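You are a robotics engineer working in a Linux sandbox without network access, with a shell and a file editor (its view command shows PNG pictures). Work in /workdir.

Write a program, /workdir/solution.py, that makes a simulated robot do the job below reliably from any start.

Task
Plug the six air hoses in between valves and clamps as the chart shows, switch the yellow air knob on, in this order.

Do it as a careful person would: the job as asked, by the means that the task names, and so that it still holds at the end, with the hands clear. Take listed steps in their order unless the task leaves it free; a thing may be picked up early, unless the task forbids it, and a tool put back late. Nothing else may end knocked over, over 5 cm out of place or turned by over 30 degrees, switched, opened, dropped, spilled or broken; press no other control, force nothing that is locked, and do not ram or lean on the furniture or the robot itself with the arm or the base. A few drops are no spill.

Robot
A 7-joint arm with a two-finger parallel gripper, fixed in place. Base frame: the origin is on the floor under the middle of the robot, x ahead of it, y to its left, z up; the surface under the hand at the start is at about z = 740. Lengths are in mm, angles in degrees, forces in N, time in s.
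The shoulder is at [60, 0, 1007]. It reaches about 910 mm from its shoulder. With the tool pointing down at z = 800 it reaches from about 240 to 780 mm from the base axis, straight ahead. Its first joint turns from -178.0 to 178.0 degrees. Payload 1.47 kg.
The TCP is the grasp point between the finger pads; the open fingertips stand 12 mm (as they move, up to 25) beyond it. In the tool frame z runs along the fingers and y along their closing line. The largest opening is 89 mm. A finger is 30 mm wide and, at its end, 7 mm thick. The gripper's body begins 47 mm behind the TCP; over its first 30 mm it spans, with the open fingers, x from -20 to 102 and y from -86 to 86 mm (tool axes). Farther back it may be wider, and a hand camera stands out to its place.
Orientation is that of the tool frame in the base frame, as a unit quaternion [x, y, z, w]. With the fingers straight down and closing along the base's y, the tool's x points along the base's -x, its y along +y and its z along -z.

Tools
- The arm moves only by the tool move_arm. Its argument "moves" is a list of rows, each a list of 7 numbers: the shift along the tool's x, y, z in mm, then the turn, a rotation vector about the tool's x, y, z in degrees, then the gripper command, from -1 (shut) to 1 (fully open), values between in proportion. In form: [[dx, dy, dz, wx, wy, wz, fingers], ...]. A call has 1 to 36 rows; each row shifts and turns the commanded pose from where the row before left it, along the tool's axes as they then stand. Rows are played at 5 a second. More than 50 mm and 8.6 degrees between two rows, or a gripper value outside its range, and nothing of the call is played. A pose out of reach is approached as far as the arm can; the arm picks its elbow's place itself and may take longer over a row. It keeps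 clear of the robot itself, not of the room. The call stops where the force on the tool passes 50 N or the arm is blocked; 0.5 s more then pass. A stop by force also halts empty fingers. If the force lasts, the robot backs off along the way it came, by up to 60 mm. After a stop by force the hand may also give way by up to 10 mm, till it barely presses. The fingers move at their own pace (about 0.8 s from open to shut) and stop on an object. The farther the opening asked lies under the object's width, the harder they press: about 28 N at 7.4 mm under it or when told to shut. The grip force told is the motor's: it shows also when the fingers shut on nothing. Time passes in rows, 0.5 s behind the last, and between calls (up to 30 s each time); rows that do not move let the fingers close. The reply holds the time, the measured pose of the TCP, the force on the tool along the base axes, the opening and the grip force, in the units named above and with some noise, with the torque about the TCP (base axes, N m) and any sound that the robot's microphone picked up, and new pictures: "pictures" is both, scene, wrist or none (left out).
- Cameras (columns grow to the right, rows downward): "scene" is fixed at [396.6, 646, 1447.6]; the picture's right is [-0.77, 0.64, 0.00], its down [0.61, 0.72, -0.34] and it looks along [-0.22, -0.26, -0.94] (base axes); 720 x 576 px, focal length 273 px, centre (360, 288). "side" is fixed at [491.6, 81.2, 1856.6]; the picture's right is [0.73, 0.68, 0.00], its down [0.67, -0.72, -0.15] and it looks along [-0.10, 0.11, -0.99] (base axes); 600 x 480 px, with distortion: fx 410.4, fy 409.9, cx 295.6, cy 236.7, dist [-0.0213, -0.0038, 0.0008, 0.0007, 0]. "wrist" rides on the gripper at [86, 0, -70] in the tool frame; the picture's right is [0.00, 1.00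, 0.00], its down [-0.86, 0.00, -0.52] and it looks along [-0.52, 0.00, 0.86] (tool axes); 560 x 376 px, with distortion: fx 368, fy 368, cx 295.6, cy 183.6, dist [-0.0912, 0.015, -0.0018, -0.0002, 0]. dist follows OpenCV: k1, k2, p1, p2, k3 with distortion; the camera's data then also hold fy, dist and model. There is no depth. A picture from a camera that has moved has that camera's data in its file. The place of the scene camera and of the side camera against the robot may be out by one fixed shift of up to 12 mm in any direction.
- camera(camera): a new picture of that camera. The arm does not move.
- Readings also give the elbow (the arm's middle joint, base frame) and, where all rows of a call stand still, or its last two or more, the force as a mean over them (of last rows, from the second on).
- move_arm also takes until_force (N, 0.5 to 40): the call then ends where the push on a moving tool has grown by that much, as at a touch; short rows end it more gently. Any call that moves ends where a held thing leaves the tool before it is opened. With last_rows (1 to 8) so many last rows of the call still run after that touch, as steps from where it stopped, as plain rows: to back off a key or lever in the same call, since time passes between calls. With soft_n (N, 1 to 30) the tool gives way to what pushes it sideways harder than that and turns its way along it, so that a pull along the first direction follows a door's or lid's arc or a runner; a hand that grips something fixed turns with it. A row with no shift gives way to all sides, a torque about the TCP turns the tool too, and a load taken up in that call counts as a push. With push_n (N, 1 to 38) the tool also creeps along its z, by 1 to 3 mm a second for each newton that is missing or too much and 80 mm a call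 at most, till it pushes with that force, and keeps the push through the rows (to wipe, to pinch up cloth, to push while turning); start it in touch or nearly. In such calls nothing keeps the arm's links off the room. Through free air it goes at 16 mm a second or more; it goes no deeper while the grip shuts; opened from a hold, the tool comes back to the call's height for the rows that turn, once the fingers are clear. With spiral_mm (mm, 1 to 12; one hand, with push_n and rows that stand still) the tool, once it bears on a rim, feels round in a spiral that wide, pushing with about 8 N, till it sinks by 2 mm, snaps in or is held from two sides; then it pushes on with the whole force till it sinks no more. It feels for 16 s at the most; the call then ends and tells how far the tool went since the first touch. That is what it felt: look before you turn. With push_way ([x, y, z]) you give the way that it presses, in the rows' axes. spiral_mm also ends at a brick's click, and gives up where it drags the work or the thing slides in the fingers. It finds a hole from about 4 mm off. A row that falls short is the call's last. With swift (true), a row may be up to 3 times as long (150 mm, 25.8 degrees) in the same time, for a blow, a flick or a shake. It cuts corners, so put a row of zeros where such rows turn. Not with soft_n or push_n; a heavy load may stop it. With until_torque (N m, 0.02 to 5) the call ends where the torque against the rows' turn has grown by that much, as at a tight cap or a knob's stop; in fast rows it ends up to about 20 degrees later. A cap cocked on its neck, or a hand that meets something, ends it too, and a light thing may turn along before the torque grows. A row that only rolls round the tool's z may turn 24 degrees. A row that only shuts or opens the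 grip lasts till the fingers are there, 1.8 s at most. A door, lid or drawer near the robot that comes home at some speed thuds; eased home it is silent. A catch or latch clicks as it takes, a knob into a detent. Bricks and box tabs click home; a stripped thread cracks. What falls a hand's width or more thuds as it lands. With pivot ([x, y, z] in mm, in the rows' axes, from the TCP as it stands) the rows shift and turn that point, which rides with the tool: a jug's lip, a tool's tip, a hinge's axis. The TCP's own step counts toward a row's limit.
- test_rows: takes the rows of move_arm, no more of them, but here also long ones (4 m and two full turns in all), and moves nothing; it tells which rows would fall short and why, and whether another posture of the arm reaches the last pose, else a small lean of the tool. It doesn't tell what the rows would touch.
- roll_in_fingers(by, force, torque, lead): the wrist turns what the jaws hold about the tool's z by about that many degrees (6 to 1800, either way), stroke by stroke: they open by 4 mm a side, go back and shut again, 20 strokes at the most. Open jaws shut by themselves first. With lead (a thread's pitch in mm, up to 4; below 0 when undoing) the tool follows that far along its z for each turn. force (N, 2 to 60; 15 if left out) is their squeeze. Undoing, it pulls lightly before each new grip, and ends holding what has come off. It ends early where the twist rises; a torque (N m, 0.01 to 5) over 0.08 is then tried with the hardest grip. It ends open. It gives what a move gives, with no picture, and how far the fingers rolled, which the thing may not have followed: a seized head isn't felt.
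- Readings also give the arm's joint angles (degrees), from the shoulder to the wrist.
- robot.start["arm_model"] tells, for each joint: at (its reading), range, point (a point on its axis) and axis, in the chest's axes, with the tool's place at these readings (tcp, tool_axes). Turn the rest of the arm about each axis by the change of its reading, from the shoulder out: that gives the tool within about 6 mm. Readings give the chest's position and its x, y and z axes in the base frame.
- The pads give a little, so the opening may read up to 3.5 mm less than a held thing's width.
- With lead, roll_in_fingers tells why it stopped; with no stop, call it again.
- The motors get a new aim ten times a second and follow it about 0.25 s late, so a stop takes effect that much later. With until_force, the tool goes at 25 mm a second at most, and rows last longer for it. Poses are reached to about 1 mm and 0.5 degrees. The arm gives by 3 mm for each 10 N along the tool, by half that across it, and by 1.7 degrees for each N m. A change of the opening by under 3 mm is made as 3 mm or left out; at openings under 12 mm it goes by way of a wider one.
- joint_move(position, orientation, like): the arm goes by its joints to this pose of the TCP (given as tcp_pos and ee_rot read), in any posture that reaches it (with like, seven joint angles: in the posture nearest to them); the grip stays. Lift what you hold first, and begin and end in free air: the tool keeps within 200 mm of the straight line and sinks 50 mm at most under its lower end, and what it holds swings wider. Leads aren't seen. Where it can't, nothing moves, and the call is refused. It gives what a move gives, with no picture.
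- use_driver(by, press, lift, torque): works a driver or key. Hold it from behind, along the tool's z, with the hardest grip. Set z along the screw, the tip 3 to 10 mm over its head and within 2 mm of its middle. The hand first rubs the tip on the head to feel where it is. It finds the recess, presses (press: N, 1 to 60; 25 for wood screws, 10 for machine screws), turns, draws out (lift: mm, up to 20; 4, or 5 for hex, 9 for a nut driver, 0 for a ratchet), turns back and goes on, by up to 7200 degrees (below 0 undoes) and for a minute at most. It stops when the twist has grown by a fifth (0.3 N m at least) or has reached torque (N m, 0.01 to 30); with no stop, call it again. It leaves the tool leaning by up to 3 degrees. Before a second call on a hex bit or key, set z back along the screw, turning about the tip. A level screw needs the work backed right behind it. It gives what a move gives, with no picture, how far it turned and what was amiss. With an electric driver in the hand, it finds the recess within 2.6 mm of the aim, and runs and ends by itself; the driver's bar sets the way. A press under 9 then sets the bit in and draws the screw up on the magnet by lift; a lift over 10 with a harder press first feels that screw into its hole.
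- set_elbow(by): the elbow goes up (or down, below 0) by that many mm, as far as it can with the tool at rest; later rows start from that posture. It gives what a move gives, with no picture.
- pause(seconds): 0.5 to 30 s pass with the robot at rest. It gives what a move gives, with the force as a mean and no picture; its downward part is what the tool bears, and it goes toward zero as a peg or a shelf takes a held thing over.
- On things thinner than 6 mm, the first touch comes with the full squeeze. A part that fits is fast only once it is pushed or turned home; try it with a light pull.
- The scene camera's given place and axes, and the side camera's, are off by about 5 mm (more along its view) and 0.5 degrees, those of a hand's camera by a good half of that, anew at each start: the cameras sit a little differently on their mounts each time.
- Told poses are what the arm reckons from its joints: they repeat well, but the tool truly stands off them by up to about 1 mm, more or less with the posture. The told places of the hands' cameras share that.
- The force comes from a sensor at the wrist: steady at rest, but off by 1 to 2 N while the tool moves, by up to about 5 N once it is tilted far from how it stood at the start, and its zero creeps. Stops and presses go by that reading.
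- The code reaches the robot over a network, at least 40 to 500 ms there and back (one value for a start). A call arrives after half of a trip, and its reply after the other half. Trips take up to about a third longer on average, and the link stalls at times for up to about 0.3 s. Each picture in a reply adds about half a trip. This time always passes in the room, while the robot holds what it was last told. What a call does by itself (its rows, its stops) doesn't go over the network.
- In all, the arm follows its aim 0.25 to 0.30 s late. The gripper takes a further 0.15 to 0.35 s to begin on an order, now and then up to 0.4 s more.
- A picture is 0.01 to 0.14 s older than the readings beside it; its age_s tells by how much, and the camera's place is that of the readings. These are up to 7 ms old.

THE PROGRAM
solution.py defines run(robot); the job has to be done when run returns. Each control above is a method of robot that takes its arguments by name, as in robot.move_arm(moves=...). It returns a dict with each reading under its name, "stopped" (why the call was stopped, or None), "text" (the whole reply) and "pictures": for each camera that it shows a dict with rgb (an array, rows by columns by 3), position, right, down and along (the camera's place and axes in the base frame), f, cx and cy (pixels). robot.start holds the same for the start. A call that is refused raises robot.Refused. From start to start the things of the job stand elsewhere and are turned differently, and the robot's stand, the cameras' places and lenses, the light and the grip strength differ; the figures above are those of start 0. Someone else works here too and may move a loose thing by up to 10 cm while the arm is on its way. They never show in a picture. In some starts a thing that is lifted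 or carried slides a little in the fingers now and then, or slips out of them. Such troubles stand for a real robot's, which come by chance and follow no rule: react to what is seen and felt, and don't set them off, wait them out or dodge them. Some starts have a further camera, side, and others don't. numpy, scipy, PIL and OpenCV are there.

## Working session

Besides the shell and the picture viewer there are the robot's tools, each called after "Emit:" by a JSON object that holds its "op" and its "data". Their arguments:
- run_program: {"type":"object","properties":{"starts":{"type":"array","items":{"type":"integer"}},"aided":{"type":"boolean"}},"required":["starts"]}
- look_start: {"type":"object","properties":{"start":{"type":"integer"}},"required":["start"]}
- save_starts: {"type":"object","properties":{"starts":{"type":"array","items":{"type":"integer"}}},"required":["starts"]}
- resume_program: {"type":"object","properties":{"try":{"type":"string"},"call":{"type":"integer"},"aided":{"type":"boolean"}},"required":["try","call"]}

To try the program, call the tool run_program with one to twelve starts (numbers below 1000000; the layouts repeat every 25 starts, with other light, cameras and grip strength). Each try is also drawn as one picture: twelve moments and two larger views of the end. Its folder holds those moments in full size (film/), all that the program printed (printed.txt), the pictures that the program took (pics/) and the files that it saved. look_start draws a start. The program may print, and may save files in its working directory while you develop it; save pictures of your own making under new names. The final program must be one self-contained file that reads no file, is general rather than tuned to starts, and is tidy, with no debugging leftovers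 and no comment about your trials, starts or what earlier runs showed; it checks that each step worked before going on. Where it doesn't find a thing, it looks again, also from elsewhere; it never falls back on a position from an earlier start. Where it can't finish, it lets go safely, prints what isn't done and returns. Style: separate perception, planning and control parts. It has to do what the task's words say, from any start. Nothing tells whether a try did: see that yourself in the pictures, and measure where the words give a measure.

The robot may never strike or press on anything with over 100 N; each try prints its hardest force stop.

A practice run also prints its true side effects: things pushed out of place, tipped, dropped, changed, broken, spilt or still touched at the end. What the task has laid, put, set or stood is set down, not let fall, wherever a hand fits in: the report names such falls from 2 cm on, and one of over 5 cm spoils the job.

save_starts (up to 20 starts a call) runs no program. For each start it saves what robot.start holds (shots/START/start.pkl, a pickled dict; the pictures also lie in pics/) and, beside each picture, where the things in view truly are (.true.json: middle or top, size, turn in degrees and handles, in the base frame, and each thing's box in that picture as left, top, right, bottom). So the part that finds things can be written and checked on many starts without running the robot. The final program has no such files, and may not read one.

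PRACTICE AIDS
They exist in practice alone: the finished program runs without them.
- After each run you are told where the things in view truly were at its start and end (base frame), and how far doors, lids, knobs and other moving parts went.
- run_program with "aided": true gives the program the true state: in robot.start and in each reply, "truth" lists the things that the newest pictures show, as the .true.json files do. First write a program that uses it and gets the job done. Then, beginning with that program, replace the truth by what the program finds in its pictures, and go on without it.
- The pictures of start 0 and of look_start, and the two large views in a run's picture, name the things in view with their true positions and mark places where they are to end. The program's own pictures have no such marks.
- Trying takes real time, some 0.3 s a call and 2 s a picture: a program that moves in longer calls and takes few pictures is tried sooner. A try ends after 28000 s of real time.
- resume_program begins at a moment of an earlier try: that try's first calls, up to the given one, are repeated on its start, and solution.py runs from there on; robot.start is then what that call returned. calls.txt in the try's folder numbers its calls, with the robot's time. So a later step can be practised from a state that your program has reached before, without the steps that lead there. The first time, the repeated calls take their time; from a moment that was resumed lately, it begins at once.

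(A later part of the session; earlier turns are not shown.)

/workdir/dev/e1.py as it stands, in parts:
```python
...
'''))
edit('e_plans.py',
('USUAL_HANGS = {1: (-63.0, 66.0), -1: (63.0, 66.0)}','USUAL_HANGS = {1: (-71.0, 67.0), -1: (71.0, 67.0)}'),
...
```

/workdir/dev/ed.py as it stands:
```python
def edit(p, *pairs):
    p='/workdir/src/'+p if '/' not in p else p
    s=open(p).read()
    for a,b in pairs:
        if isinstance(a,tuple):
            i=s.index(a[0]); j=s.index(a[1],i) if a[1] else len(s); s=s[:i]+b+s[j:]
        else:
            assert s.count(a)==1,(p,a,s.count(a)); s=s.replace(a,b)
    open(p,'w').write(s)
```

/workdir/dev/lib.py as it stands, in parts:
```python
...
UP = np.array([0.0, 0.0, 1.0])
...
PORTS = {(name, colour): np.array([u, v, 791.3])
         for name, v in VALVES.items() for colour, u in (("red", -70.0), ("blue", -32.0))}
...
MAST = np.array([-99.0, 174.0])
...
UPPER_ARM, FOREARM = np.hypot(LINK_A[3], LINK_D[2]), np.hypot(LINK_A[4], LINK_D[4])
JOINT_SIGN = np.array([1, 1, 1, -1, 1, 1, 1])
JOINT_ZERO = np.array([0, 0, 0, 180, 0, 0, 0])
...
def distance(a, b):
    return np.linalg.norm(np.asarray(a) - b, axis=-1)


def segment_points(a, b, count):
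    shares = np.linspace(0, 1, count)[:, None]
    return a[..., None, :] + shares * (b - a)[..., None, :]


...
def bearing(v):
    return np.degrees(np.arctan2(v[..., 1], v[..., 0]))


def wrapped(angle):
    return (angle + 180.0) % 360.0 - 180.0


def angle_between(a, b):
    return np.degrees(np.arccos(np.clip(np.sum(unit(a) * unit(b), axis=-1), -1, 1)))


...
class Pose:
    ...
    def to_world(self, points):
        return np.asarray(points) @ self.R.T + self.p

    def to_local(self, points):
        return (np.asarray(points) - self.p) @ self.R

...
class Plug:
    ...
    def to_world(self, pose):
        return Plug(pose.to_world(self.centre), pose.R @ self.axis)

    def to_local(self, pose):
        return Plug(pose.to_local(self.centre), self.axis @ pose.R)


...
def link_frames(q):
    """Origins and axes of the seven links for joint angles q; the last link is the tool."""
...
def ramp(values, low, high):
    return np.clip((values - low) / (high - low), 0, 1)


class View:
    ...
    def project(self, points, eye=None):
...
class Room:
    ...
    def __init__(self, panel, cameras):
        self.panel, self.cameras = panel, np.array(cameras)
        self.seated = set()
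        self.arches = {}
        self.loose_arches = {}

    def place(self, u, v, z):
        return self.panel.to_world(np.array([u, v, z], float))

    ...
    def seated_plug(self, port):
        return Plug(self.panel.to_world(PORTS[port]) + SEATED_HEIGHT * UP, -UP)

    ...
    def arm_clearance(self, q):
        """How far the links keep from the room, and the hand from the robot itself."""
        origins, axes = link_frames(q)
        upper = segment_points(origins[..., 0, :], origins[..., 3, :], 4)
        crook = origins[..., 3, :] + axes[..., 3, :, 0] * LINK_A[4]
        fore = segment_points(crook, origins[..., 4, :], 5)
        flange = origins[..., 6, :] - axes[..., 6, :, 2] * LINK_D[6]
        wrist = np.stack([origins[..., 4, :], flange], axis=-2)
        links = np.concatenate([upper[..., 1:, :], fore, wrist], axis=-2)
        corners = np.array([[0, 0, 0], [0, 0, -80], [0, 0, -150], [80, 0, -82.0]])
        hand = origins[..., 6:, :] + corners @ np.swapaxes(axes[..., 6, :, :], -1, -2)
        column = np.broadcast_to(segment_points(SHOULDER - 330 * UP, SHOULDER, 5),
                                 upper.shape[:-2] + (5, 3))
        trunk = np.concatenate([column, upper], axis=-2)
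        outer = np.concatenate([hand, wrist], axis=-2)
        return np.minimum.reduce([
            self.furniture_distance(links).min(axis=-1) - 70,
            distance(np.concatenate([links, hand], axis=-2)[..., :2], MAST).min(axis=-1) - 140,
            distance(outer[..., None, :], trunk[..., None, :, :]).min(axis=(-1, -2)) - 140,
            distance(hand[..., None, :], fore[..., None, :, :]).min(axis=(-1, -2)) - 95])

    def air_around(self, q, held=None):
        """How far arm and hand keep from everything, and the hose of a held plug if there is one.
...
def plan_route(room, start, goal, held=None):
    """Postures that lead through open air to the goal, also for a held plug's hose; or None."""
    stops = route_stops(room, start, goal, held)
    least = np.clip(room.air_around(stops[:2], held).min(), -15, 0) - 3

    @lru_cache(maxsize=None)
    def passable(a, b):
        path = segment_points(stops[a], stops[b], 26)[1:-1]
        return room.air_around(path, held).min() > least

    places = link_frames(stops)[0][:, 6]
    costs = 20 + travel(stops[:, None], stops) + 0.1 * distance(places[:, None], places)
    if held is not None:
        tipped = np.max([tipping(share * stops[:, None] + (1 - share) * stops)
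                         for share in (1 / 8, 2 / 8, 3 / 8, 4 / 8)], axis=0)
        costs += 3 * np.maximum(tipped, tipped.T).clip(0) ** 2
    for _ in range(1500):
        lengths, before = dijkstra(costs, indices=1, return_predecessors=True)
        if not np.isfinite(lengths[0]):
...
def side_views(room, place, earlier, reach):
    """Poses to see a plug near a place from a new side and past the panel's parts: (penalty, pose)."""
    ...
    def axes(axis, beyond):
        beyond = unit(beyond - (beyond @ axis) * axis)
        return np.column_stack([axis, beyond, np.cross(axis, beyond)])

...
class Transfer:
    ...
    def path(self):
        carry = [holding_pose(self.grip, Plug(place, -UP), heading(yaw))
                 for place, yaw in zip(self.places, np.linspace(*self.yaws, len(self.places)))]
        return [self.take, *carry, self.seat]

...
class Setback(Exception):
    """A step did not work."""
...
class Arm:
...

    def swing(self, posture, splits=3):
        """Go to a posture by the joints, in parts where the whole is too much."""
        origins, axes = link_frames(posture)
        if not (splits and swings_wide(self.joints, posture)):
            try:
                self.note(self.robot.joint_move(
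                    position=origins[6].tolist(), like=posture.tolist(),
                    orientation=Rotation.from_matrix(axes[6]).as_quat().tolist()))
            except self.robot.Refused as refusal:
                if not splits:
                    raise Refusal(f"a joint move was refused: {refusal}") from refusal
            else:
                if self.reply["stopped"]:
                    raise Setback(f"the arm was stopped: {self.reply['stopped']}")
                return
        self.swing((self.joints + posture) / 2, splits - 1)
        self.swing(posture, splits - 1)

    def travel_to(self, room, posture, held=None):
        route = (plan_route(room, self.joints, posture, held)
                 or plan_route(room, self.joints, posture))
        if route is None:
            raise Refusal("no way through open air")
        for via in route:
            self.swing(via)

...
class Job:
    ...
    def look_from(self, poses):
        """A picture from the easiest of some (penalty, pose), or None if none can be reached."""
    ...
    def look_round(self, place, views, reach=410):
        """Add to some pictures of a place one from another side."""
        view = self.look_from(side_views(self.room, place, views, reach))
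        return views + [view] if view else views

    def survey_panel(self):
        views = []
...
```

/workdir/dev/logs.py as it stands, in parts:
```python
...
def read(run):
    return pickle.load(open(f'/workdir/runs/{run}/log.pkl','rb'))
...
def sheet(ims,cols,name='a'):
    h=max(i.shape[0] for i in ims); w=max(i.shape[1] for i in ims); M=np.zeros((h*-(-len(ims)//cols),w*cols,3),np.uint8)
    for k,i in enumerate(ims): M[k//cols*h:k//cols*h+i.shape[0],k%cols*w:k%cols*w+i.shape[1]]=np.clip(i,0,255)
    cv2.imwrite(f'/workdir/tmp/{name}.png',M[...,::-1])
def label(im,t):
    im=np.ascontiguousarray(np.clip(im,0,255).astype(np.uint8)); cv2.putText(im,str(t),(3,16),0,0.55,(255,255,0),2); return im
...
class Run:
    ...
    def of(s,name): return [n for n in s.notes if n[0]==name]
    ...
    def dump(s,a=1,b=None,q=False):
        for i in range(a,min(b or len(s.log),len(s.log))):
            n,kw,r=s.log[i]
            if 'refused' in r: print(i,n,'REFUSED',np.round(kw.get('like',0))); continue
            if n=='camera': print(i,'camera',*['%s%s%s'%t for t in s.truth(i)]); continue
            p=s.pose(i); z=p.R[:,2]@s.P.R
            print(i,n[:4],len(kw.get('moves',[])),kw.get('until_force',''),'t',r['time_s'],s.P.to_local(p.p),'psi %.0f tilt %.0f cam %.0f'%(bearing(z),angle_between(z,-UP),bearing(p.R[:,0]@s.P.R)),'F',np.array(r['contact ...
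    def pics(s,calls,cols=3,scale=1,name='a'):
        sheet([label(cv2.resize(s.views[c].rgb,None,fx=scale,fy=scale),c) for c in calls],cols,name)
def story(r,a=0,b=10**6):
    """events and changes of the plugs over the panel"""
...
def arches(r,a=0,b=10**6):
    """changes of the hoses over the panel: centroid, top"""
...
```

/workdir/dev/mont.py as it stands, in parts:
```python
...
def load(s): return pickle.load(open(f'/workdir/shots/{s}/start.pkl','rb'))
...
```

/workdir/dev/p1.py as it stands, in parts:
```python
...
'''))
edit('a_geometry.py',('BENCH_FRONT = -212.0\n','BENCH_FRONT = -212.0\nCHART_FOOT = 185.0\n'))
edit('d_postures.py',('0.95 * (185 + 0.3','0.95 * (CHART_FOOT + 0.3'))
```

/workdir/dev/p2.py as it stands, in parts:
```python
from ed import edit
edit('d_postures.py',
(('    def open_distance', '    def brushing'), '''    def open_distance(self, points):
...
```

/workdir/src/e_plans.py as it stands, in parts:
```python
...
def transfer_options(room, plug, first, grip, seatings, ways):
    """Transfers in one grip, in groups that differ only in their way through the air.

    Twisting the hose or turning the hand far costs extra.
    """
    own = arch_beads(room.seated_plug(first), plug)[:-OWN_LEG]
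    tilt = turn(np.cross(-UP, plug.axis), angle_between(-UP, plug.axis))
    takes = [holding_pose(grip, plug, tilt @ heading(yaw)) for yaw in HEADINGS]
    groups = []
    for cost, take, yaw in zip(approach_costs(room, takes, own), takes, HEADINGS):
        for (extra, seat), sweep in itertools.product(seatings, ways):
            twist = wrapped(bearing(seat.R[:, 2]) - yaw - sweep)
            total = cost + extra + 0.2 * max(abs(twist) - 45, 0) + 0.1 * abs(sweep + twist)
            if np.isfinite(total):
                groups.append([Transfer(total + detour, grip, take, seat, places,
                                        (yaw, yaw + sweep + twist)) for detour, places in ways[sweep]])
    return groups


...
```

View /workdir/tmp/a.png

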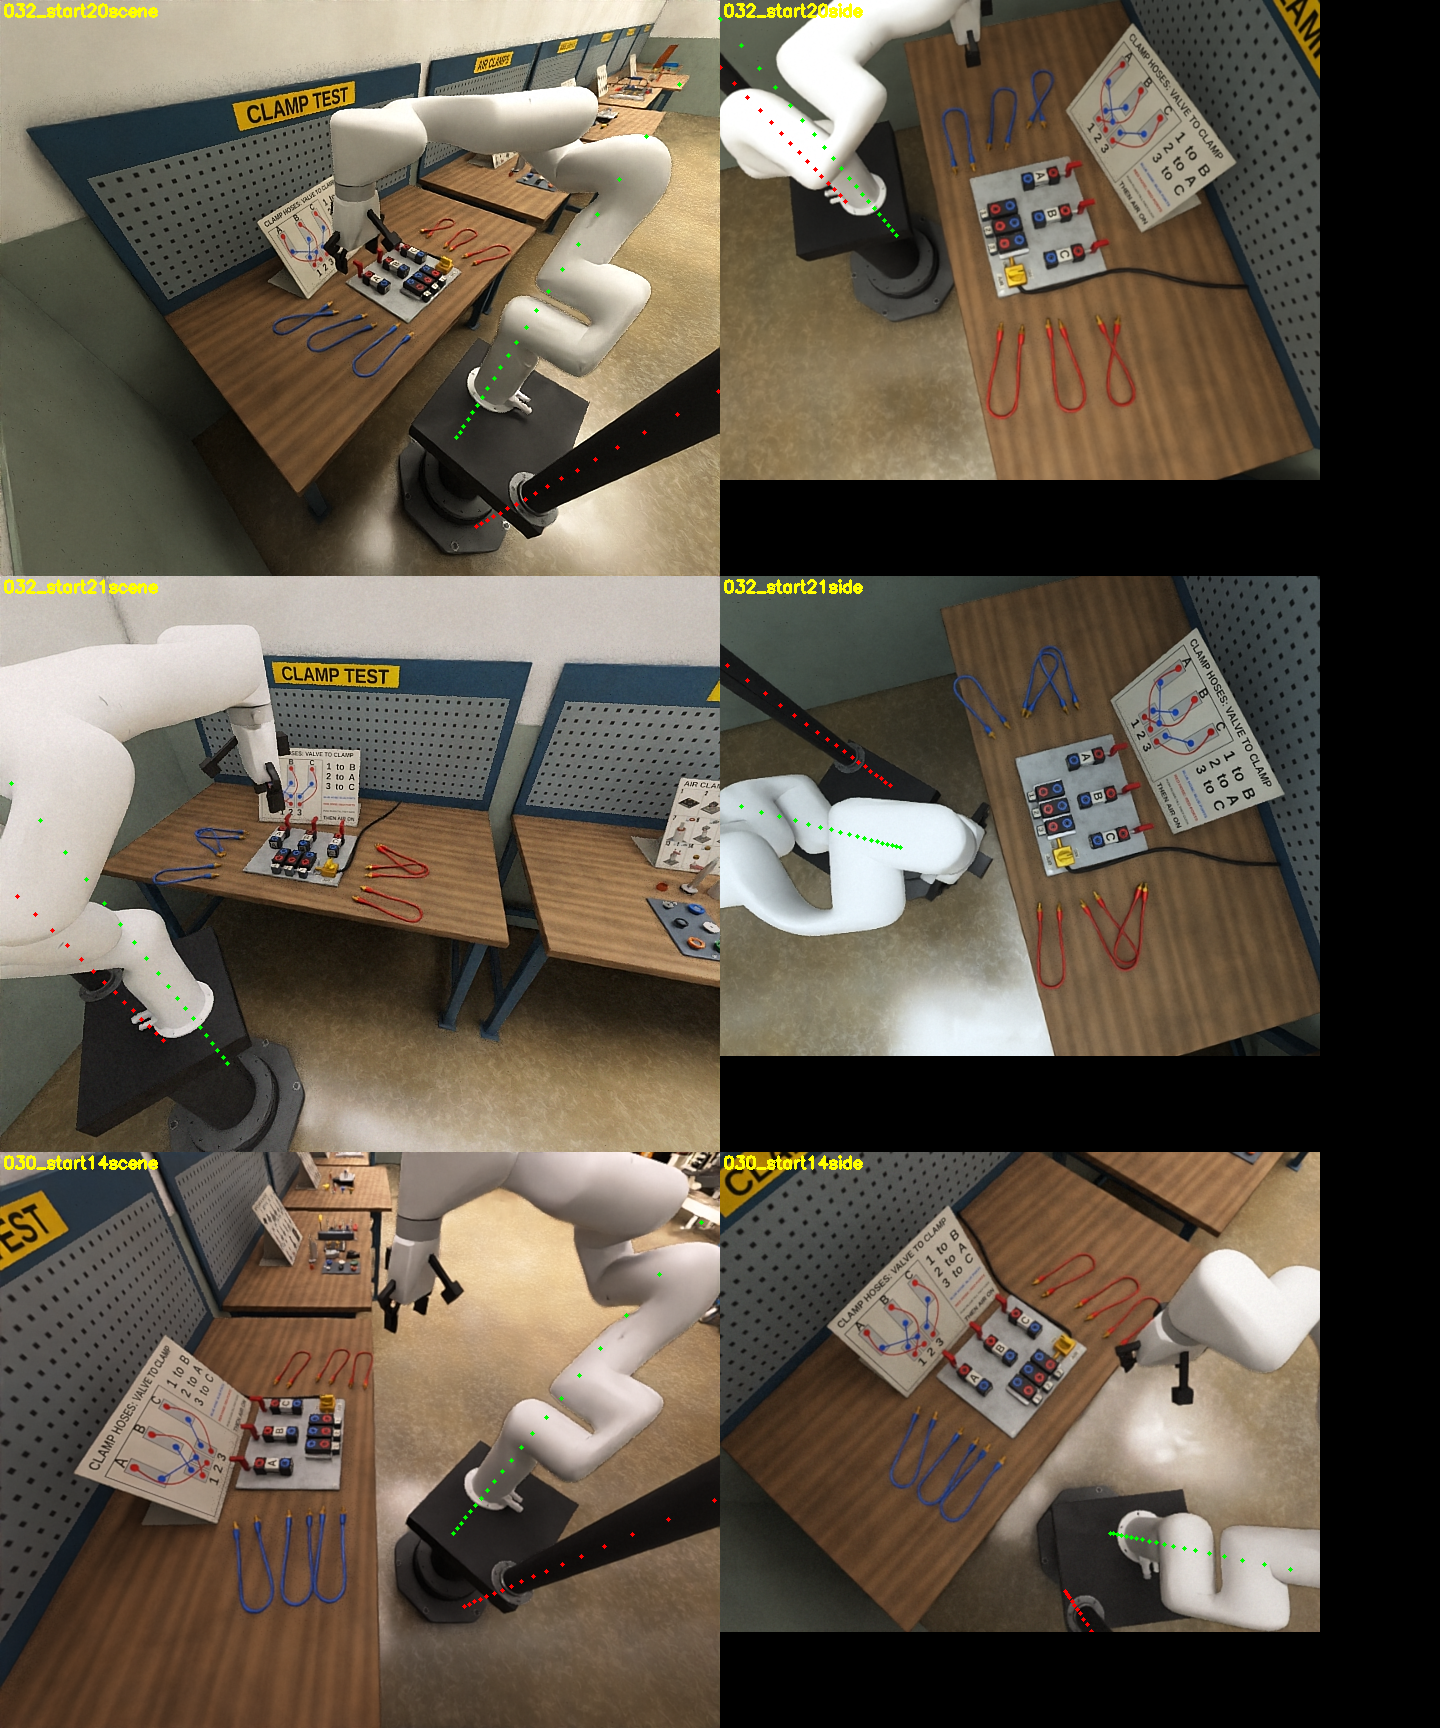

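```bash
cd /workdir/dev; cat > t31.py <<'EOF'
from logs import *
import glob,os,sys
ok=[];bad=[];mv=[]
for d in sorted(glob.glob('/workdir/runs/03[02]*')+glob.glob('/workdir/runs/027*')):
    log,_=read(os.path.basename(d)); last=None
    for i,(n,kw,r) in enumerate(log):
        if n=='joint_move':
            q=np.array(kw['like'])
            if 'refused' not in r: ok.append(r['joint angles'])
            elif np.abs(q-last).max()<11 and 'start20' in d: bad.append(q)
        elif n=='move_arm' and 'joint angles' in r: mv.append(r['joint angles'])
        if 'joint angles' in r: last=np.array(r['joint angles'])
np.savez('/workdir/tmp/q.npz',ok=ok,bad=bad,mv=mv)
EOF
python3 t31.py; python3 - <<'EOF'
from logs import *
z=np.load('/workdir/tmp/q.npz')
for t in (-120,-80,-40,0,40,80,120):
    out=[]
    for k in ('ok','bad','mv'):
        o,a=link_frames(z[k]); p=o[:,3]+t*a[:,3,:,2]; d=np.sort(distance(p[:,:2],MAST)); out.append((k,d[:5].round(),d[-1].round() if k=='bad' else ''))
    print(t,*out)
o,a=link_frames(z['ok']); 
near=np.abs(z['ok'][:,None,:4]-z['bad'][:,:4]).max(-1).min(1); 
for k in np.argsort(near)[:14]: print(near[k].round(),z['ok'][k].round(),o[k,3].round(),o[k,6].round())
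print(z['bad'].round()[:6]); print(link_frames(z['bad'])[0][:6,[3,4,6]].round().reshape(6,-1))
EOF
```

```text
-120 ('ok', array([29., 29., 29., 29., 30.]), '') ('bad', array([246., 247., 249., 249., 249.]), np.float64(262.0)) ('mv', array([24., 24., 26., 26., 26.]), '')
-80 ('ok', array([66., 66., 67., 68., 68.]), '') ('bad', array([209., 211., 214., 214., 214.]), np.float64(226.0)) ('mv', array([62., 62., 63., 63., 65.]), '')
-40 ('ok', array([105., 105., 106., 107., 107.]), '') ('bad', array([172., 175., 179., 179., 180.]), np.float64(189.0)) ('mv', array([101., 101., 101., 102., 103.]), '')
0 ('ok', array([125., 127., 127., 133., 133.]), '') ('bad', array([137., 140., 143., 143., 143.]), np.float64(152.0)) ('mv', array([ 89., 125., 127., 127., 135.]), '')
40 ('ok', array([ 99., 101., 101., 105., 106.]), '') ('bad', array([106., 108., 108., 108., 109.]), np.float64(116.0)) ('mv', array([ 75.,  99., 101., 101., 104.]), '')
80 ('ok', array([81., 82., 82., 82., 83.]), '') ('bad', array([75., 75., 78., 78., 81.]), np.float64(87.0)) ('mv', array([79., 80., 81., 81., 81.]), '')
120 ('ok', array([58., 59., 61., 68., 72.]), '') ('bad', array([48., 50., 50., 56., 56.]), np.float64(73.0)) ('mv', array([52., 53., 58., 63., 68.]), '')
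2.0 [-79. -48.  24. 146.  31.  90.  82.] [  46.  184. 1240.] [ 277. -132. 1002.]
3.0 [-82. -51.  26. 151.  59.  88.  93.] [  55.  199. 1229.] [ 363. -101. 1021.]
3.0 [-77. -47.  26. 145.  54.  85.  74.] [  41.  182. 1242.] [ 377. -102. 1040.]
4.0 [-75. -46.  25. 145.  52.  85.  74.] [  36.  176. 1246.] [ 376. -102. 1039.]
4.0 [-75. -44.  22. 145.  29.  88.  82.] [  37.  166. 1253.] [ 279. -135.  996.]
5.0 [-73. -47.  36. 145.  72.  77.  80.] [  35.  185. 1239.] [ 458.  -43. 1048.]
6.0 [-73. -36.   7. 153.  53.  88.  20.] [  28.  128. 1274.] [ 324. -129. 1005.]
6.0 [-72. -46.  36. 145.  71.  77.  80.] [  33.  184. 1240.] [ 458.  -43. 1048.]
6.0 [-71. -42.  19. 149.  56.  76.  24.] [  25.  156. 1258.] [ 376. -135. 1026.]
6.0 [-81. -45.  30. 141.  50.  88.  71.] [  58.  177. 1246.] [ 374. -110. 1041.]
6.0 [-71. -48.  34. 147.  70.  77.  79.] [  28.  186. 1237.] [ 445.  -52. 1044.]
6.0 [-72. -40.  19. 148.  56.  76.  13.] [  31.  146. 1265.] [ 376. -143. 1023.]
6.0 [-71. -47.  34. 146.  70.  76.  80.] [  27.  185. 1238.] [ 445.  -52. 1044.]
7.0 [-79. -44.  28. 141.  49.  87.  72.] [  51.  171. 1251.] [ 374. -110. 1040.]
[[-79. -51.  24. 146.  31.  90.  85.]
 [-79. -51.  24. 146.  31.  90.  85.]
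 [-80. -55.  27. 153.  63.  87.  84.]
 [-78. -52.  35. 148.  71.  82.  78.]
 [-78. -52.  35. 148.  71.  82.  78.]
 [-78. -52.  35. 148.  71.  82.  78.]]
[[  42.  196. 1230.  208. -112. 1256.  275. -129. 1007.]
 [  42.  196. 1230.  208. -112. 1256.  275. -129. 1007.]
 [  48.  214. 1213.  206.  -99. 1221.  374.  -92. 1025.]
 [  45.  207. 1220.  254.  -75. 1228.  433.  -60. 1042.]
 [  45.  207. 1220.  254.  -75. 1228.  433.  -60. 1042.]
 [  45.  207. 1220.  254.  -75. 1228.  433.  -60. 1042.]]
```

```bash
cd /workdir/dev; python3 - <<'EOF'
from ed import edit
edit('d_postures.py',
('''        links = np.concatenate([upper[..., 1:, :], fore, wrist], axis=-2)
''','''        bulge = origins[..., 3:4, :] + ELBOW_BULGE * axes[..., 3:4, :, 2]
        links = np.concatenate([upper[..., 1:, :], bulge, fore, wrist], axis=-2)
'''),
('''            distance(hand[..., None, :], fore[..., None, :, :]).min(axis=(-1, -2)) - 95])
''','''            distance(hand[..., None, :], fore[..., None, :, :]).min(axis=(-1, -2)) - 95,
            np.abs(q[..., None, :4] - self.refused[:, :4]).max(axis=-1).min(axis=-1, initial=999) - 12])
'''),
('''        self.loose_arches = {}

''','''        self.loose_arches = {}
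        self.refused = np.empty((0, 7))

'''),
(('    least = np.clip(room.air_around(stops[:2]','    places = link_frames(stops)'),'''    cramped = np.minimum(room.air_around(stops, held), 0)
    fading = ramp(np.linspace(0, 1, 26), 0.6, 0.2)

    @lru_cache(maxsize=None)
    def passable(a, b):
        least = np.minimum(cramped[a] * fading + cramped[b] * fading[::-1], max(cramped.min(), -15))
        return (room.air_around(segment_points(stops[a], stops[b], 26), held) > least - 3).all()

'''))
edit('a_geometry.py',('JOINT_SIGN = ','ELBOW_BULGE = 45.0\nJOINT_SIGN = '))
edit('f_control.py',
('''    def swing(self, posture, splits=3):
        """Go to a posture by the joints, in parts where the whole is too much."""
''','''    def swing(self, room, posture, splits=3):
        """Go to a posture by the joints, in parts where the whole is too much.

        A posture that the robot refuses even from near by is shunned from then on.
        """
'''),
('''                if not splits:
''','''                if not splits:
                    room.refused = np.vstack([room.refused, posture])
'''),
('''        self.swing((self.joints + posture) / 2, splits - 1)
        self.swing(posture, splits - 1)''','''        self.swing(room, (self.joints + posture) / 2, splits - 1)
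        self.swing(room, posture, splits - 1)'''),
('self.swing(via)','self.swing(room, via)'))
edit('g_job.py',
('''        view = self.look_from(side_views(self.room, place, views, reach))
''','''        view = self.look_from(side_views(self.room, place, views, reach))
        if not (view or views):
            raise Setback("the camera cannot get a view of the panel")
'''))
EOF
./mk.sh tap.py; grep -n "def ramp" -A4 lib.py; python3 - <<'EOF'
from logs import *
for name,a,b in (('032_start21',0,0),('032_start24',0,0)):
    r=Run(name); c=r.of('check_plugs')[0]; print(name,c[1],[i for i,x in enumerate(r.log) if 'pop' in str(x[2].get('heard'))])
    n=[n for n in r.of('plug_in_second') if n[1]<c[1]]; print([(m[1],m[4]) for m in n])
    story(r,n[0][1]-8,c[4]); arches(r,n[0][1]-8,c[4])
EOF
```

```text
306:def ramp(values, low, high):
307-    return np.clip((values - low) / (high - low), 0, 1)
308-
309-
310-class View:
032_start21 90 [89, 117, 263]
[(46, 90)]
38 b(-47,111,774)7 b(-30,47,810)1 | 39 b(-31,47,806)2 | 42 b(-48,109,774)7 b(-31,47,800)1 snap | 46 plug_in_second | 59 b(34,-2,847)2 | 60 seat_plug Bblue | 61 b(32,-2,822)4 | 62 b(35,0,815)4 | 63 b(35,0,810)2 | 64 b(35,2,816)2 | 65 b(35,2,811)2 | 66 b(33,-3,815)2 | 67 b(34,-2,810)0 | 68 b(35,0,815)0 | 69 b(35,0,810)2 | 72 b(35,0,808)2 | 73 b(34,0,804)1 | 76 b(34,0,799)1 snap | 79 b(34,-2,799)3 | 81 b(-30,46,801)6 | 85 b(-32,46,801)6 | 87 b(-30,46,801)6 | 89 b(63,-25,771)31 pop | 90 check_plugs | 
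38 b(-41,101,901)^976 | 40 b(-47,97,900)^975 | 59 b(21,-27,897)^955 | 61 b(21,-27,875)^927 | 62 b(23,-26,868)^917 | 63 b(22,-27,863)^911 | 66 b(21,-30,867)^916 | 69 b(22,-27,863)^911 | 73 b(21,-27,858)^905 | 76 b(21,-29,852)^899 | 79 b(8,-42,868)^913 | 81 b(15,-44,867)^911 | 83 b(6,-44,871)^918 | 84 b(11,-43,867)^910 | 85 b(-13,-37,876)^922 | 87 b(1,-42,873)^916 | 88 b(13,-42,866)^904 | 89 b(4,-27,865)^921 | 
032_start24 91 [90, 116]
[(47, 91)]
39 b(-47,111,774)8 b(-32,48,810)1 | 40 b(-32,48,806)1 | 43 b(-32,48,800)1 snap | 45 b(-47,109,774)7 | 47 plug_in_second | 60 b(33,1,848)1 | 61 seat_plug Bblue | 62 b(33,-1,822)2 | 63 b(33,0,815)2 | 64 b(33,1,810)2 | 65 b(35,3,815)2 | 66 b(34,3,811)2 | 67 b(32,-2,816)2 | 68 b(32,-2,811)2 | 69 b(34,-1,816)2 | 70 b(33,1,810)1 | 72 b(33,1,808)2 | 74 b(33,1,804)0 | 77 b(33,1,798)1 snap | 80 b(33,-1,798)3 | 82 b(-32,46,800)5 | 90 b(56,-27,771)30 b(-32,48,801)2 pop | 91 check_plugs | 
39 b(-39,103,900)^976 | 43 b(-35,98,897)^974 | 60 b(20,-26,896)^954 | 62 b(21,-27,874)^926 | 63 b(21,-27,867)^918 | 64 b(21,-27,862)^911 | 65 b(22,-24,866)^916 | 68 b(20,-29,863)^912 | 74 b(21,-27,856)^904 | 77 b(21,-29,846)^890 | 80 b(7,-41,866)^910 | 82 b(15,-44,865)^910 | 84 b(6,-42,869)^915 | 85 b(11,-41,865)^909 | 86 b(-15,-37,874)^921 | 88 b(0,-41,872)^916 | 89 b(12,-41,864)^903 | 90 b(1,-27,864)^921 | 
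```

```bash
cd /workdir/dev; python3 - <<'EOF'
from logs import *
r=Run('032_start21'); r.dump(52,61); r.dump(76,91)
t=r.of('plan_transfer')[0][3]; print(t.cost,np.array(t.yaws)-bearing(r.P.R[:,0]),r.P.to_local(np.array(t.places)).round()[::2].tolist())
print([c for c in r.views if 50<c<100])
r.pics([c for c in r.views if 54<c<97],3,0.9)
EOF
```

```text
52 camera b[-48. 109. 774.]7 b[-31.  47. 800.]1
53 join 0  t 115.8 [-113.4   80.2 1044.4] psi 26 tilt 48 cam -145 F [0.4 0.1 0.4] gap 28.1   
54 move 8  t 118.1 [-113.1   78.5  845. ] psi 25 tilt 48 cam -145 F [0.1 0.4 0.2] gap 28.1   
55 camera b[-48. 109. 774.]7 b[-31.  47. 800.]1
56 move 3  t 119.7 [-85.5  93.6 817.8] psi 25 tilt 49 cam -144 F [0.3 0.3 0.3] gap 28.1   
57 move 8 4 t 121.9 [-65.8 101.6 797.5] psi 25 tilt 50 cam -144 F [ 0.2 -0.1  0.3] gap 28.1   
58 move 1  t 123.4 [-65.8 101.7 797.4] psi 25 tilt 50 cam -144 F [0.1 0.1 0.3] gap 14.5   
59 move 18 6 t 135.0 [ 25.4 -15.1 872.7] psi 60 tilt 42 cam -120 F [ 0.1  1.1 -0.6] gap 14.5   
60 camera b[ 35.  -1. 847.]2 b[-30.  47. 800.]3
76 move 9  t 162.7 [ 24.8 -14.8 824.4] psi 60 tilt 41 cam -119 F [2.3 1.3 8.4] gap 14.5 snap  
77 move 1  t 163.7 [ 24.9 -14.8 824.5] psi 60 tilt 40 cam -120 F [2.6 0.8 3.5] gap 14.5   
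78 move 1  t 165.3 [ 25.  -15.1 824.7] psi 60 tilt 41 cam -120 F [ 0.7 -0.9  0.4] gap 28.1   
79 move 13 6 t 168.3 [  6.2 -36.3 857. ] psi 61 tilt 40 cam -120 F [ 0.3  3.1 -1.5] gap 28.1  stopped in row 4: the force on the tool changed by as much a 
80 move 1  t 169.2 [ 12.2 -36.8 854.8] psi 60 tilt 40 cam -120 F [-0.1  3.5 -1.5] gap 28.1   
81 move 12 6 t 171.0 [ 17.9 -39.2 857.9] psi 61 tilt 41 cam -120 F [-0.3  4.3 -1.9] gap 27.7  stopped in row 3: the force on the tool changed by as much a 
82 move 1  t 171.9 [ 12.7 -39.5 855.8] psi 60 tilt 41 cam -120 F [-0.1  3.3 -1.3] gap 27.7   
83 move 11 6 t 173.8 [  4.5 -38.1 863.9] psi 61 tilt 41 cam -120 F [ 0.3  4.1 -2.2] gap 27.7  stopped in row 3: the force on the tool changed by as much a 
84 move 1  t 174.6 [ 12.3 -38.8 855.6] psi 60 tilt 41 cam -120 F [ 0.1  3.  -1.1] gap 27.7   
85 move 12 6 t 177.8 [-31.1 -29.6 875.3] psi 60 tilt 41 cam -120 F [ 2.3  3.1 -2.3] gap 27.7  stopped in row 5: the force on the tool changed by as much a 
86 move 4  t 179.3 [ 11.4 -38.7 856.4] psi 59 tilt 41 cam -120 F [ 0.2  2.2 -0.4] gap 28.1   
87 move 11 6 t 181.6 [ -7.7 -38.1 870. ] psi 61 tilt 41 cam -120 F [ 0.7  3.7 -2. ] gap 27.7  stopped in row 4: the force on the tool changed by as much a 
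88 move 2  t 182.7 [ 12.3 -40.  856.5] psi 60 tilt 40 cam -120 F [-0.2  2.3 -0.5] gap 27.7   
89 move 13  t 185.9 [  12.7  -40.7 1046.5] psi 60 tilt 40 cam -120 F [ 0.1 -0.3 -0.3] gap 28.4 pop  
90 join 0  t 187.3 [  17.2  113.  1058.7] psi 70 tilt 20 cam -80 F [ 0.1 -0.4 -0.1] gap 28.4   
124.34519706021676 [29.7 60. ] [[-48.0, 110.0, 854.0], [-21.0, 114.0, 854.0], [6.0, 107.0, 854.0], [28.0, 89.0, 854.0], [42.0, 62.0, 854.0], [44.0, 30.0, 854.0], [33.0, -0.0, 854.0]]
[52, 55, 60, 92, 94, 97]
```

View /workdir/tmp/a.png

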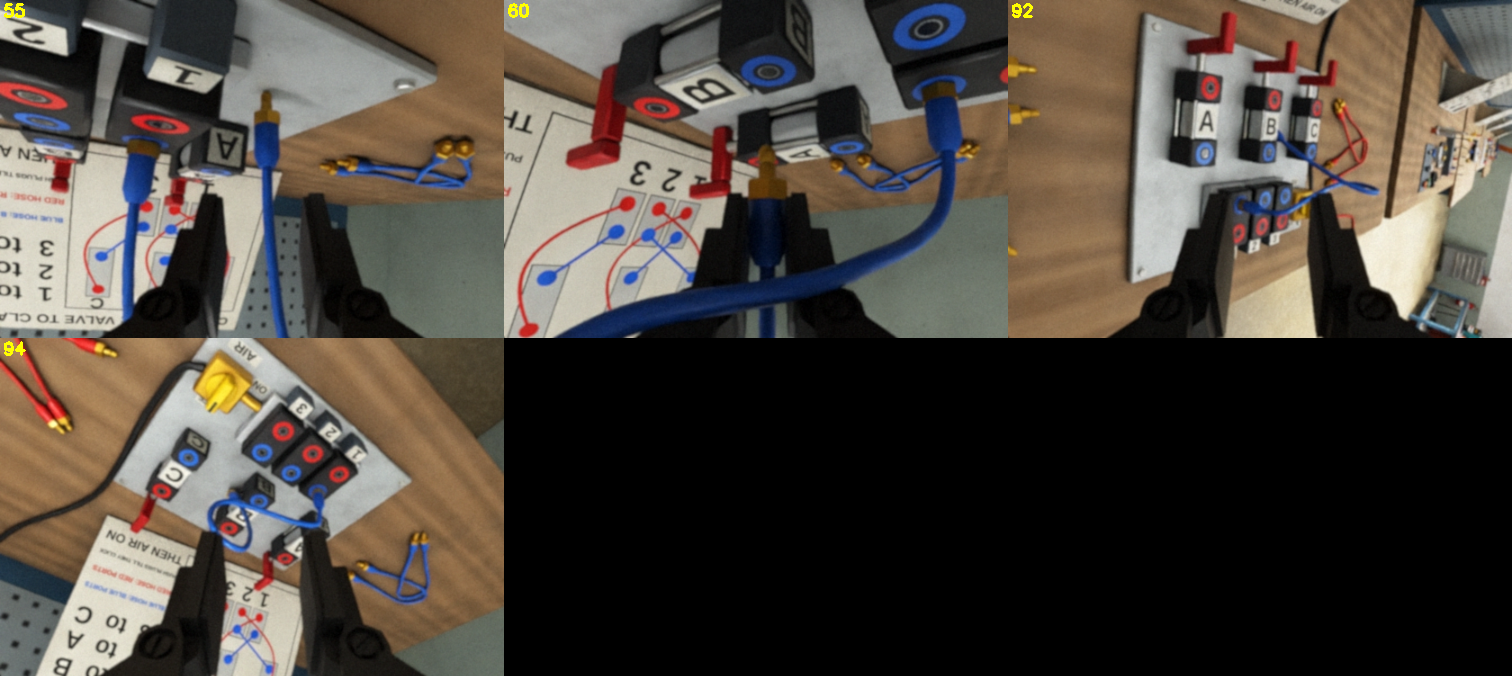

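```bash
cd /workdir/dev; cat > t32.py <<'EOF'
from logs import *
import glob,os,sys
rows=[]
for d in sorted(sum((glob.glob('/workdir/runs/'+a) for a in sys.argv[1:]),[])):
    r=Run(os.path.basename(d))
    for n in r.of('plan_transfer'):
        t=n[3]
        if t is None: continue
        room,plug,first=n[2][:3]; anchor=room.seated_plug(first).centre
        b=np.unwrap(np.radians(bearing(anchor-np.array(t.places)))); rel=np.linspace(*t.yaws,len(b))+180-np.degrees(b); rel-=360*np.floor(rel[0]/360)
        s=[m for m in r.of('plug_in_second') if m[1]<=n[1]<=m[4]][0]
        stops=sum(bool(x[2].get('stopped')) for m in r.of('withdraw') if s[1]<=m[1]<=s[4] for x in r.log[m[1]:m[4]])
        rows.append((rel[0],rel[-1]))
        if rel.min()<45 or rel.max()>315 or stops or s[3] is not None: print(r.name,n[1],first,round(t.cost),rel[[0,-1]].round(),'stops',stops,s[3] and s[3][1][:40])
print(len(rows),np.percentile(rows,[5,25,50,75,95],axis=0).T)
EOF
python3 t32.py '027*' '030*' '032*'
```

```text
027_start26 154 ('A', 'blue') 124 [263. 135.] stops 0 the plug did not find its port
027_start32 69 ('1', 'blue') 85 [242. 141.] stops 0 the plug does not lie well in the finger
030_start10 327 ('2', 'red') 98 [147. 252.] stops 0 a joint move was refused: it found no wa
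030_start16 245 ('A', 'blue') 354 [172. 120.] stops 0 the fingers met something
030_start16 299 ('A', 'blue') 544 [162. 135.] stops 0 the fingers met something
030_start16 315 ('A', 'blue') 541 [165. 135.] stops 2 the fingers met something
032_start16 395 ('C', 'blue') 63 [189. 255.] stops 0 the loose plug is not where it was seen
032_start16 408 ('C', 'blue') 100 [135. 255.] stops 0 the fingers shut to 0 mm instead of 14 m
032_start16 424 ('C', 'blue') 240 [145. 240.] stops 0 the plug did not go home
032_start16 513 ('C', 'blue') 57 [176. 255.] stops 0 the loose plug is not where it was seen
032_start16 524 ('C', 'blue') 70 [170. 255.] stops 0 the fingers shut to 0 mm instead of 14 m
032_start16 539 ('C', 'blue') 76 [157. 255.] stops 1 None
032_start20 126 ('A', 'blue') 72 [238. 210.] stops 0 a joint move was refused: it found no wa
032_start20 140 ('A', 'blue') 77 [238. 195.] stops 0 a joint move was refused: it found no wa
032_start20 156 ('A', 'blue') 76 [238. 195.] stops 0 a joint move was refused: it found no wa
032_start20 207 ('A', 'blue') 88 [244. 195.] stops 0 a joint move was refused: it found no wa
032_start20 224 ('A', 'blue') 88 [244. 195.] stops 0 a joint move was refused: it found no wa
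032_start20 240 ('A', 'blue') 86 [244. 195.] stops 0 a joint move was refused: it found no wa
032_start20 292 ('A', 'blue') 82 [223. 210.] stops 0 a joint move was refused: it found no wa
032_start21 53 ('1', 'blue') 124 [285. 456.] stops 5 None
032_start21 300 ('2', 'blue') 104 [223. 255.] stops 0 the arm was stopped: stopped in row 1: t
032_start23 488 ('1', 'red') 548 [190.  91.] stops 0 the fingers shut to 5 mm instead of 14 m
032_start23 550 ('1', 'red') 636 [217. 286.] stops 0 the loose plug is not where it was seen
032_start24 54 ('1', 'blue') 118 [288. 456.] stops 5 None
032_start24 151 ('1', 'blue') 117 [289. 456.] stops 0 None
153 [[117.4 138.9 189.2 235.7 259.5]
 [ 90.5 110.3 180.1 254.6 285.5]]
```

```bash
cd /workdir/dev; python3 - <<'EOF'
from ed import edit
edit('e_plans.py',
('''    Twisting the hose or turning the hand far costs extra.
    """
''','''    The hand never passes under the hose's arch, which would wind that round it. Twisting the hose
    or turning the hand far costs extra.
    """
    inward = bearing(room.seated_plug(first).centre - plug.centre)
'''),
('twist = wrapped(bearing(seat.R[:, 2]) - yaw - sweep)','twist = wrapped(bearing(seat.R[:, 2]) - inward - sweep) - wrapped(yaw - inward)'))
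EOF
./mk.sh tap.py; python3 - <<'EOF'
from logs import *
r=Run('032_start16')
for n in r.notes:
    if 330<n[1]<545 and n[0] in('find_loose_plugs','fit_plug','plan_transfer','plan_pick','plan_replugging','plan_fetch'):
        if n[0]=='find_loose_plugs': print(n[1],n[0],[(round(s,2),r.P.to_local(p.centre).round(),(p.axis@r.P.R).round(2).tolist()) for s,p in n[3]])
        elif n[0]=='fit_plug': print(n[1],n[0],r.P.to_local(n[3][0].centre).round(),(n[3][0].axis@r.P.R).round(2).tolist(),round(n[3][1],2))
        elif n[0]=='plan_pick': print(n[1],n[0],n[3] and (n[3].hose.warp,n[3].hose.side))
        else: print(n[1],n[0])
story(r,350,545)
EOF
```

```text
336 plan_pick None
336 plan_fetch
339 fit_plug [ 57. 213. 748.] [0.5, -0.86, -0.01] 0.9
351 plan_pick (np.float64(0.0), 1)
355 fit_plug [ 51. 249. 748.] [0.94, 0.35, -0.02] 0.91
395 find_loose_plugs [(np.float32(0.85), array([  16., -211.,  763.]), [0.06, -0.39, -0.92])]
395 plan_transfer
399 fit_plug [  16. -210.  763.] [0.08, -0.33, -0.94] 0.31
408 find_loose_plugs [(np.float32(0.77), array([  79., -194.,  763.]), [0.63, -0.05, -0.78])]
408 plan_transfer
412 fit_plug [  86. -195.  763.] [0.74, -0.05, -0.67] 0.6
424 find_loose_plugs [(np.float32(0.84), array([  88., -191.,  759.]), [0.65, -0.02, -0.76])]
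424 plan_transfer
427 fit_plug [  89. -191.  759.] [0.7, -0.02, -0.72] 0.84
471 plan_replugging
513 find_loose_plugs [(np.float32(0.82), array([  14., -212.,  763.]), [0.15, -0.42, -0.9])]
513 plan_transfer
516 fit_plug [  15. -211.  761.] [0.17, -0.38, -0.91] 0.26
524 find_loose_plugs [(np.float32(0.8), array([  49., -202.,  761.]), [0.5, -0.27, -0.83])]
524 plan_transfer
527 fit_plug [  49. -202.  761.] [0.49, -0.27, -0.83] 0.84
539 find_loose_plugs [(np.float32(0.77), array([  65., -188.,  761.]), [0.57, -0.02, -0.82]), (np.float32(0.67), array([-19.,  65., 790.]), [0.28, 0.46, -0.84]), (np.float32(0.66), array([ -8.,  17., 782.]), [-0.15, -0.21, -0.97])]
539 plan_transfer
543 fit_plug [  66. -188.  761.] [0.58, -0.02, -0.82] 0.83
350 b(33,0,798)1 b(-31,48,800)1 b(-32,0,800)0 b(34,111,799)2 r(-70,48,801)2 r(103,-1,798)1 r(-70,0,801)1 r(103,111,798)1 | 351 grasp | 361 b(-44,190,876)12 | 362 b(-85,148,1319)13 b(-116,49,1124)18 | 363 b(34,-145,1160)3 b(-26,-165,1007)15 | 364 b(34,-143,1040)2 | 366 b(32,-113,849)3 | 367 seat_plug Cblue | 368 b(33,-112,821)3 | 369 b(33,-112,814)4 | 370 b(34,-112,809)3 | 371 b(37,-113,814)4 | 372 b(36,-114,811)4 | 373 b(32,-112,815)3 | 374 b(32,-112,811)3 | 375 b(34,-113,814)3 | 376 b(34,-113,809)3 | 380 b(33,-112,804)0 | 383 b(33,-112,798)1 snap | 387 plug_in_second | 397 b(79,-193,759)41 | 399 recover !!the loose plug is not where it was seen | 401 plug_in_second | 410 b(99,-192,756)53 | 415 recover !!the fingers shut to 0 mm instead of 14 m | 416 b(89,-191,759)43 | 417 plug_in_second | 427 b(89,-192,757)49 | 428 b(96,-191,756)54 | 430 b(-30,-50,842)13 | 431 seat_plug 3blue | 432 b(-30,-49,822)10 | 433 b(-29,-48,815)10 | 434 b(-29,-48,813)11 | 435 b(-26,-48,815)11 | 436 b(-27,-48,813)13 | 437 b(-33,-50,815)13 | 438 b(-33,-50,813)14 | 439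 b(-28,-48,815)14 | 440 b(-27,-46,811)15 | 443 b(-29,-47,810)10 | 445 b(-30,-47,807)5 | 455 b(-29,-47,807)10 | 466 b(91,-181,841)12 | 467 b(95,-185,766)49 | 468 recover !!the plug did not go home | 469 b(91,-189,759)44 | 470 b(64,-190,760)39 | 471 replug grasp | 478 b(32,-113,800)1 | 479 b(33,-112,806)2 | 480 b(33,-112,810)1 pop | 481 b(47,-115,1296)2 b(19,-193,1112)11 | 482 b(48,-141,1158)1 | 483 b(48,-140,1037)1 | 485 b(32,-113,847)1 | 486 seat_plug Cblue | 487 b(32,-112,821)1 | 488 b(33,-112,816)1 | 489 b(33,-112,810)1 | 490 b(37,-113,815)1 | 491 b(37,-113,812)1 | 492 b(30,-112,815)1 | 493 b(31,-113,811)2 | 494 b(32,-113,815)1 | 495 b(33,-112,810)1 | 498 b(33,-112,807)1 | 499 b(32,-111,804)2 | 502 b(32,-111,798)1 snap | 506 plug_in_second | 516 recover !!the loose plug is not where it was seen | 518 plug_in_second | 528 b(68,-190,758)45 | 529 b(62,-190,757)50 | 530 recover !!the fingers shut to 0 mm instead of 14 m b(72,-189,761)41 | 531 b(65,-189,760)36 | 532 plug_in_second | 
```

```bash
cd /workdir/dev; cat > t33.py <<'EOF'
from logs import *
import sys
r=Run(sys.argv[1]); a,b=map(int,sys.argv[2:4])
for n in r.notes:
    if a<=n[1]<b:
        if n[0]=='find_loose_plugs': print(n[1],'loose',[(round(float(s),2),r.P.to_local(p.centre).round().tolist(),round(angle_between(p.axis,-UP))) for s,p in n[3]])
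        elif n[0]=='plan_pick': print(n[1],n[0],n[3] and (round(n[3].hose.warp),n[3].hose.side,n[3].hose.untwisted))
        elif n[0]=='plan_transfer': print(n[1],n[0],n[3] and (round(n[3].cost),np.round(np.array(n[3].yaws)-bearing(r.P.R[:,0]))))
        elif n[0]=='place': pl=n[2][3]; print(n[1],'place',pl.ports[0],round(pl.cost),'psi',round(bearing(pl.seat.R[:,2]@r.P.R)),'land',r.P.to_local(pl.landing.centre).round(),'aside',(pl.aside@r.P.R).round())
last={}
for i in range(a,b):
    out=[]
    for t in r.log[i][2].get('truth',[]):
        if 'plug' in t['name']:
            p=r.P.to_local(np.array(t['centre'])); c=t['name'][0]
            if abs(p[1])<260 and 752<p[2]<900 and min(distance(p[:2],q[:2]) for q in PORTS.values())>7 and not any(k==c and distance(v,p)<5 for k,v in last.values()):
                last={k:v for k,v in last.items() if not(v[0]==c and distance(v[1],p)<30)}; last[i,len(out)]=(c,p); out.append('%s(%d,%d,%d)%d'%(c,*p,t['tilt']))
    if r.log[i][2].get('heard'): out.append(str(r.log[i][2]['heard']))
    if out: print(i,*out,end=' | ')
print()
EOF
python3 - <<'EOF'
from logs import *
for name in ('032_start23','032_start21'):
    r=Run(name); print([(n[0][-6:],n[1],n[4],n[3] and n[3][1][:25]) for n in sorted(r.notes,key=lambda n:n[1]) if n[0] in('plug_in_first','plug_in_second','replug')])
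EOF
```

```text
[('_first', 10, 62, None), ('second', 62, 93, None), ('_first', 93, 176, None), ('second', 176, 210, None), ('_first', 210, 246, None), ('second', 246, 259, 'the loose plug was not fo'), ('replug', 260, 296, None), ('second', 296, 303, 'the loose plug stands whe'), ('replug', 304, 341, None), ('second', 341, 348, 'the loose plug stands whe'), ('replug', 349, 389, None), ('second', 389, 397, 'the loose plug stands whe'), ('replug', 398, 435, None), ('second', 435, 442, 'the loose plug stands whe'), ('replug', 443, 479, None), ('second', 479, 494, 'the fingers shut to 5 mm '), ('second', 497, 506, 'the loose plug stands whe'), ('replug', 507, 544, None), ('second', 544, 555, 'the loose plug is not whe'), ('second', 557, 596, None), ('_first', 596, 632, None), ('second', 632, 669, None), ('_first', 669, 726, None), ('second', 726, 761, None), ('_first', 761, 813, None), ('second', 813, 851, None)]
[('_first', 10, 46, None), ('second', 46, 90, None), ('second', 99, 107, 'the loose plug stands whe'), ('replug', 108, 148, None), ('second', 148, 186, None), ('_first', 186, 241, None), ('second', 241, 254, 'the loose plug was not fo'), ('replug', 255, 292, None), ('second', 292, 312, 'the arm was stopped: stop'), ('second', 315, 362, None), ('_first', 362, 402, None), ('second', 402, 445, None), ('_first', 445, 498, None), ('second', 498, 531, None), ('_first', 531, 579, None), ('second', 579, 620, None), ('_first', 620, 698, None), ('second', 698, 737, None)]
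```

```bash
cd /workdir/dev; python3 t33.py 032_start23 210 596; python3 t33.py 032_start21 186 362
```

```text
212 plan_pick (0, -1, np.True_)
212 place ('1', 'red') 131 psi 45 land [-102.  114.  773.] aside [-14.  29.   0.]
254 loose []
257 loose []
259 loose []
260 place ('1', 'red') 210 psi 45 land [-28. 133. 773.] aside [-28.  16.   0.]
303 loose [(0.85, [-9.0, 122.0, 764.0], 61)]
303 plan_transfer None
304 place ('1', 'red') 119 psi 45 land [-96. 126. 773.] aside [-10.  30.   0.]
348 loose [(0.85, [-77.0, 119.0, 764.0], 57)]
348 plan_transfer None
349 place ('1', 'red') 136 psi 45 land [-108.  109.  773.] aside [-17.  27.   0.]
397 loose [(0.85, [-109.0, 108.0, 761.0], 62)]
397 plan_transfer None
398 place ('1', 'red') 133 psi 45 land [-98. 114. 773.] aside [-13.  29.   0.]
442 loose [(0.88, [-109.0, 109.0, 761.0], 63)]
442 plan_transfer None
443 place ('1', 'red') 138 psi 15 land [-98. 114. 773.] aside [-13.  29.   0.]
488 loose [(0.88, [-111.0, 108.0, 761.0], 63)]
488 plan_transfer (548, array([ -45., -285.]))
506 loose [(0.9, [-132.0, 111.0, 752.0], 65)]
506 plan_transfer None
507 place ('1', 'red') 132 psi 15 land [-81. 123. 773.] aside [-5. 32.  0.]
550 loose [(0.93, [-80.0, 119.0, 765.0], 58)]
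550 plan_transfer (636, array([-45., -90.]))
566 loose [(0.81, [-77.0, 141.0, 763.0], 62)]
566 plan_transfer (472, array([-30., -90.]))
223 r(-118,139,898)13 | 225 r(-106,108,773)11 | 226 r(-104,102,772)14 | 242 snap | 269 pop | 273 r(-81,79,870)14 | 274 r(-76,81,871)15 | 275 r(-23,153,762)63 | 277 r(-16,162,761)69 | 278 r(-12,171,758)68 | 285 r(-11,176,755)65 | 292 r(-18,180,753)62 snap | 295 r(-8,122,763)61 | 314 pop | 318 r(-62,63,868)15 | 320 r(-79,105,765)53 | 322 r(-80,113,764)57 | 334 r(-79,118,764)59 | 337 snap | 358 pop | 364 r(-55,64,866)12 | 365 r(-67,72,871)16 | 366 r(-98,103,765)54 | 368 r(-108,108,761)60 | 385 snap | 407 pop | 410 r(-64,69,866)15 | 411 r(-63,75,869)16 | 431 snap | 453 pop | 458 r(-100,103,765)54 | 460 r(-111,108,761)61 | 475 snap | 493 r(-129,113,754)75 | 515 pop | 517 r(-198,115,885)17 | 519 r(-57,65,869)16 | 521 r(-81,99,766)50 | 523 r(-84,111,764)57 | 525 r(-82,115,768)60 | 531 r(-81,118,763)59 | 539 snap | 553 r(-76,141,762)62 | 592 snap | 
189 plan_pick None
206 plan_pick (0, -1, np.True_)
206 place ('A', 'blue') 179 psi -15 land [ 74. 173. 763.] aside [18. 27.  0.]
249 loose [(0.7, [72.0, 175.0, 767.0], 2)]
252 loose [(0.7, [-49.0, 314.0, 791.0], 82), (0.68, [72.0, 174.0, 766.0], 4)]
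254 loose []
255 place ('2', 'blue') 265 psi 45 land [-10.  97. 773.] aside [-16.  28.   0.]
300 loose [(0.74, [-119.0, 46.0, 765.0], 9)]
300 plan_transfer (104, array([ 15., -45.]))
324 loose [(0.77, [-119.0, 45.0, 767.0], 8)]
324 plan_transfer (88, array([ 15., -45.]))
213 b(-89,219,771)16 | 216 b(101,201,897)10 | 218 b(77,175,764)10 | 232 b(71,174,764)8 | 237 snap | 263 pop | 269 b(-117,53,890)13 | 271 b(-120,49,764)5 | 288 snap | 308 b(-118,41,764)10 | 309 b(-120,44,769)9 | 310 b(-119,43,848)3 | 313 b(-118,44,764)8 | 357 snap | 
```

```bash
cd /workdir/dev; python3 - <<'EOF'
from logs import *
ims=[]
for name,a,b,p in (('032_start23',246,260,(-104,102,772)),('032_start21',241,255,(71,174,764))):
    r=Run(name)
    for c in r.views:
        if a<=c<b:
            v=r.views[c]; x,y=v.project(r.P.to_world(np.array([p],float)))[0].astype(int)
            im=cv2.copyMakeBorder(np.clip(v.rgb,0,255).astype(np.uint8),300,300,300,300,0)[y+300-70:y+300+70,x+300-70:x+300+70]
            ims.append(label(cv2.resize(im,None,fx=2,fy=2,interpolation=cv2.INTER_CUBIC),c))
sheet(ims,5)
EOF
```

```text
(no output)
```

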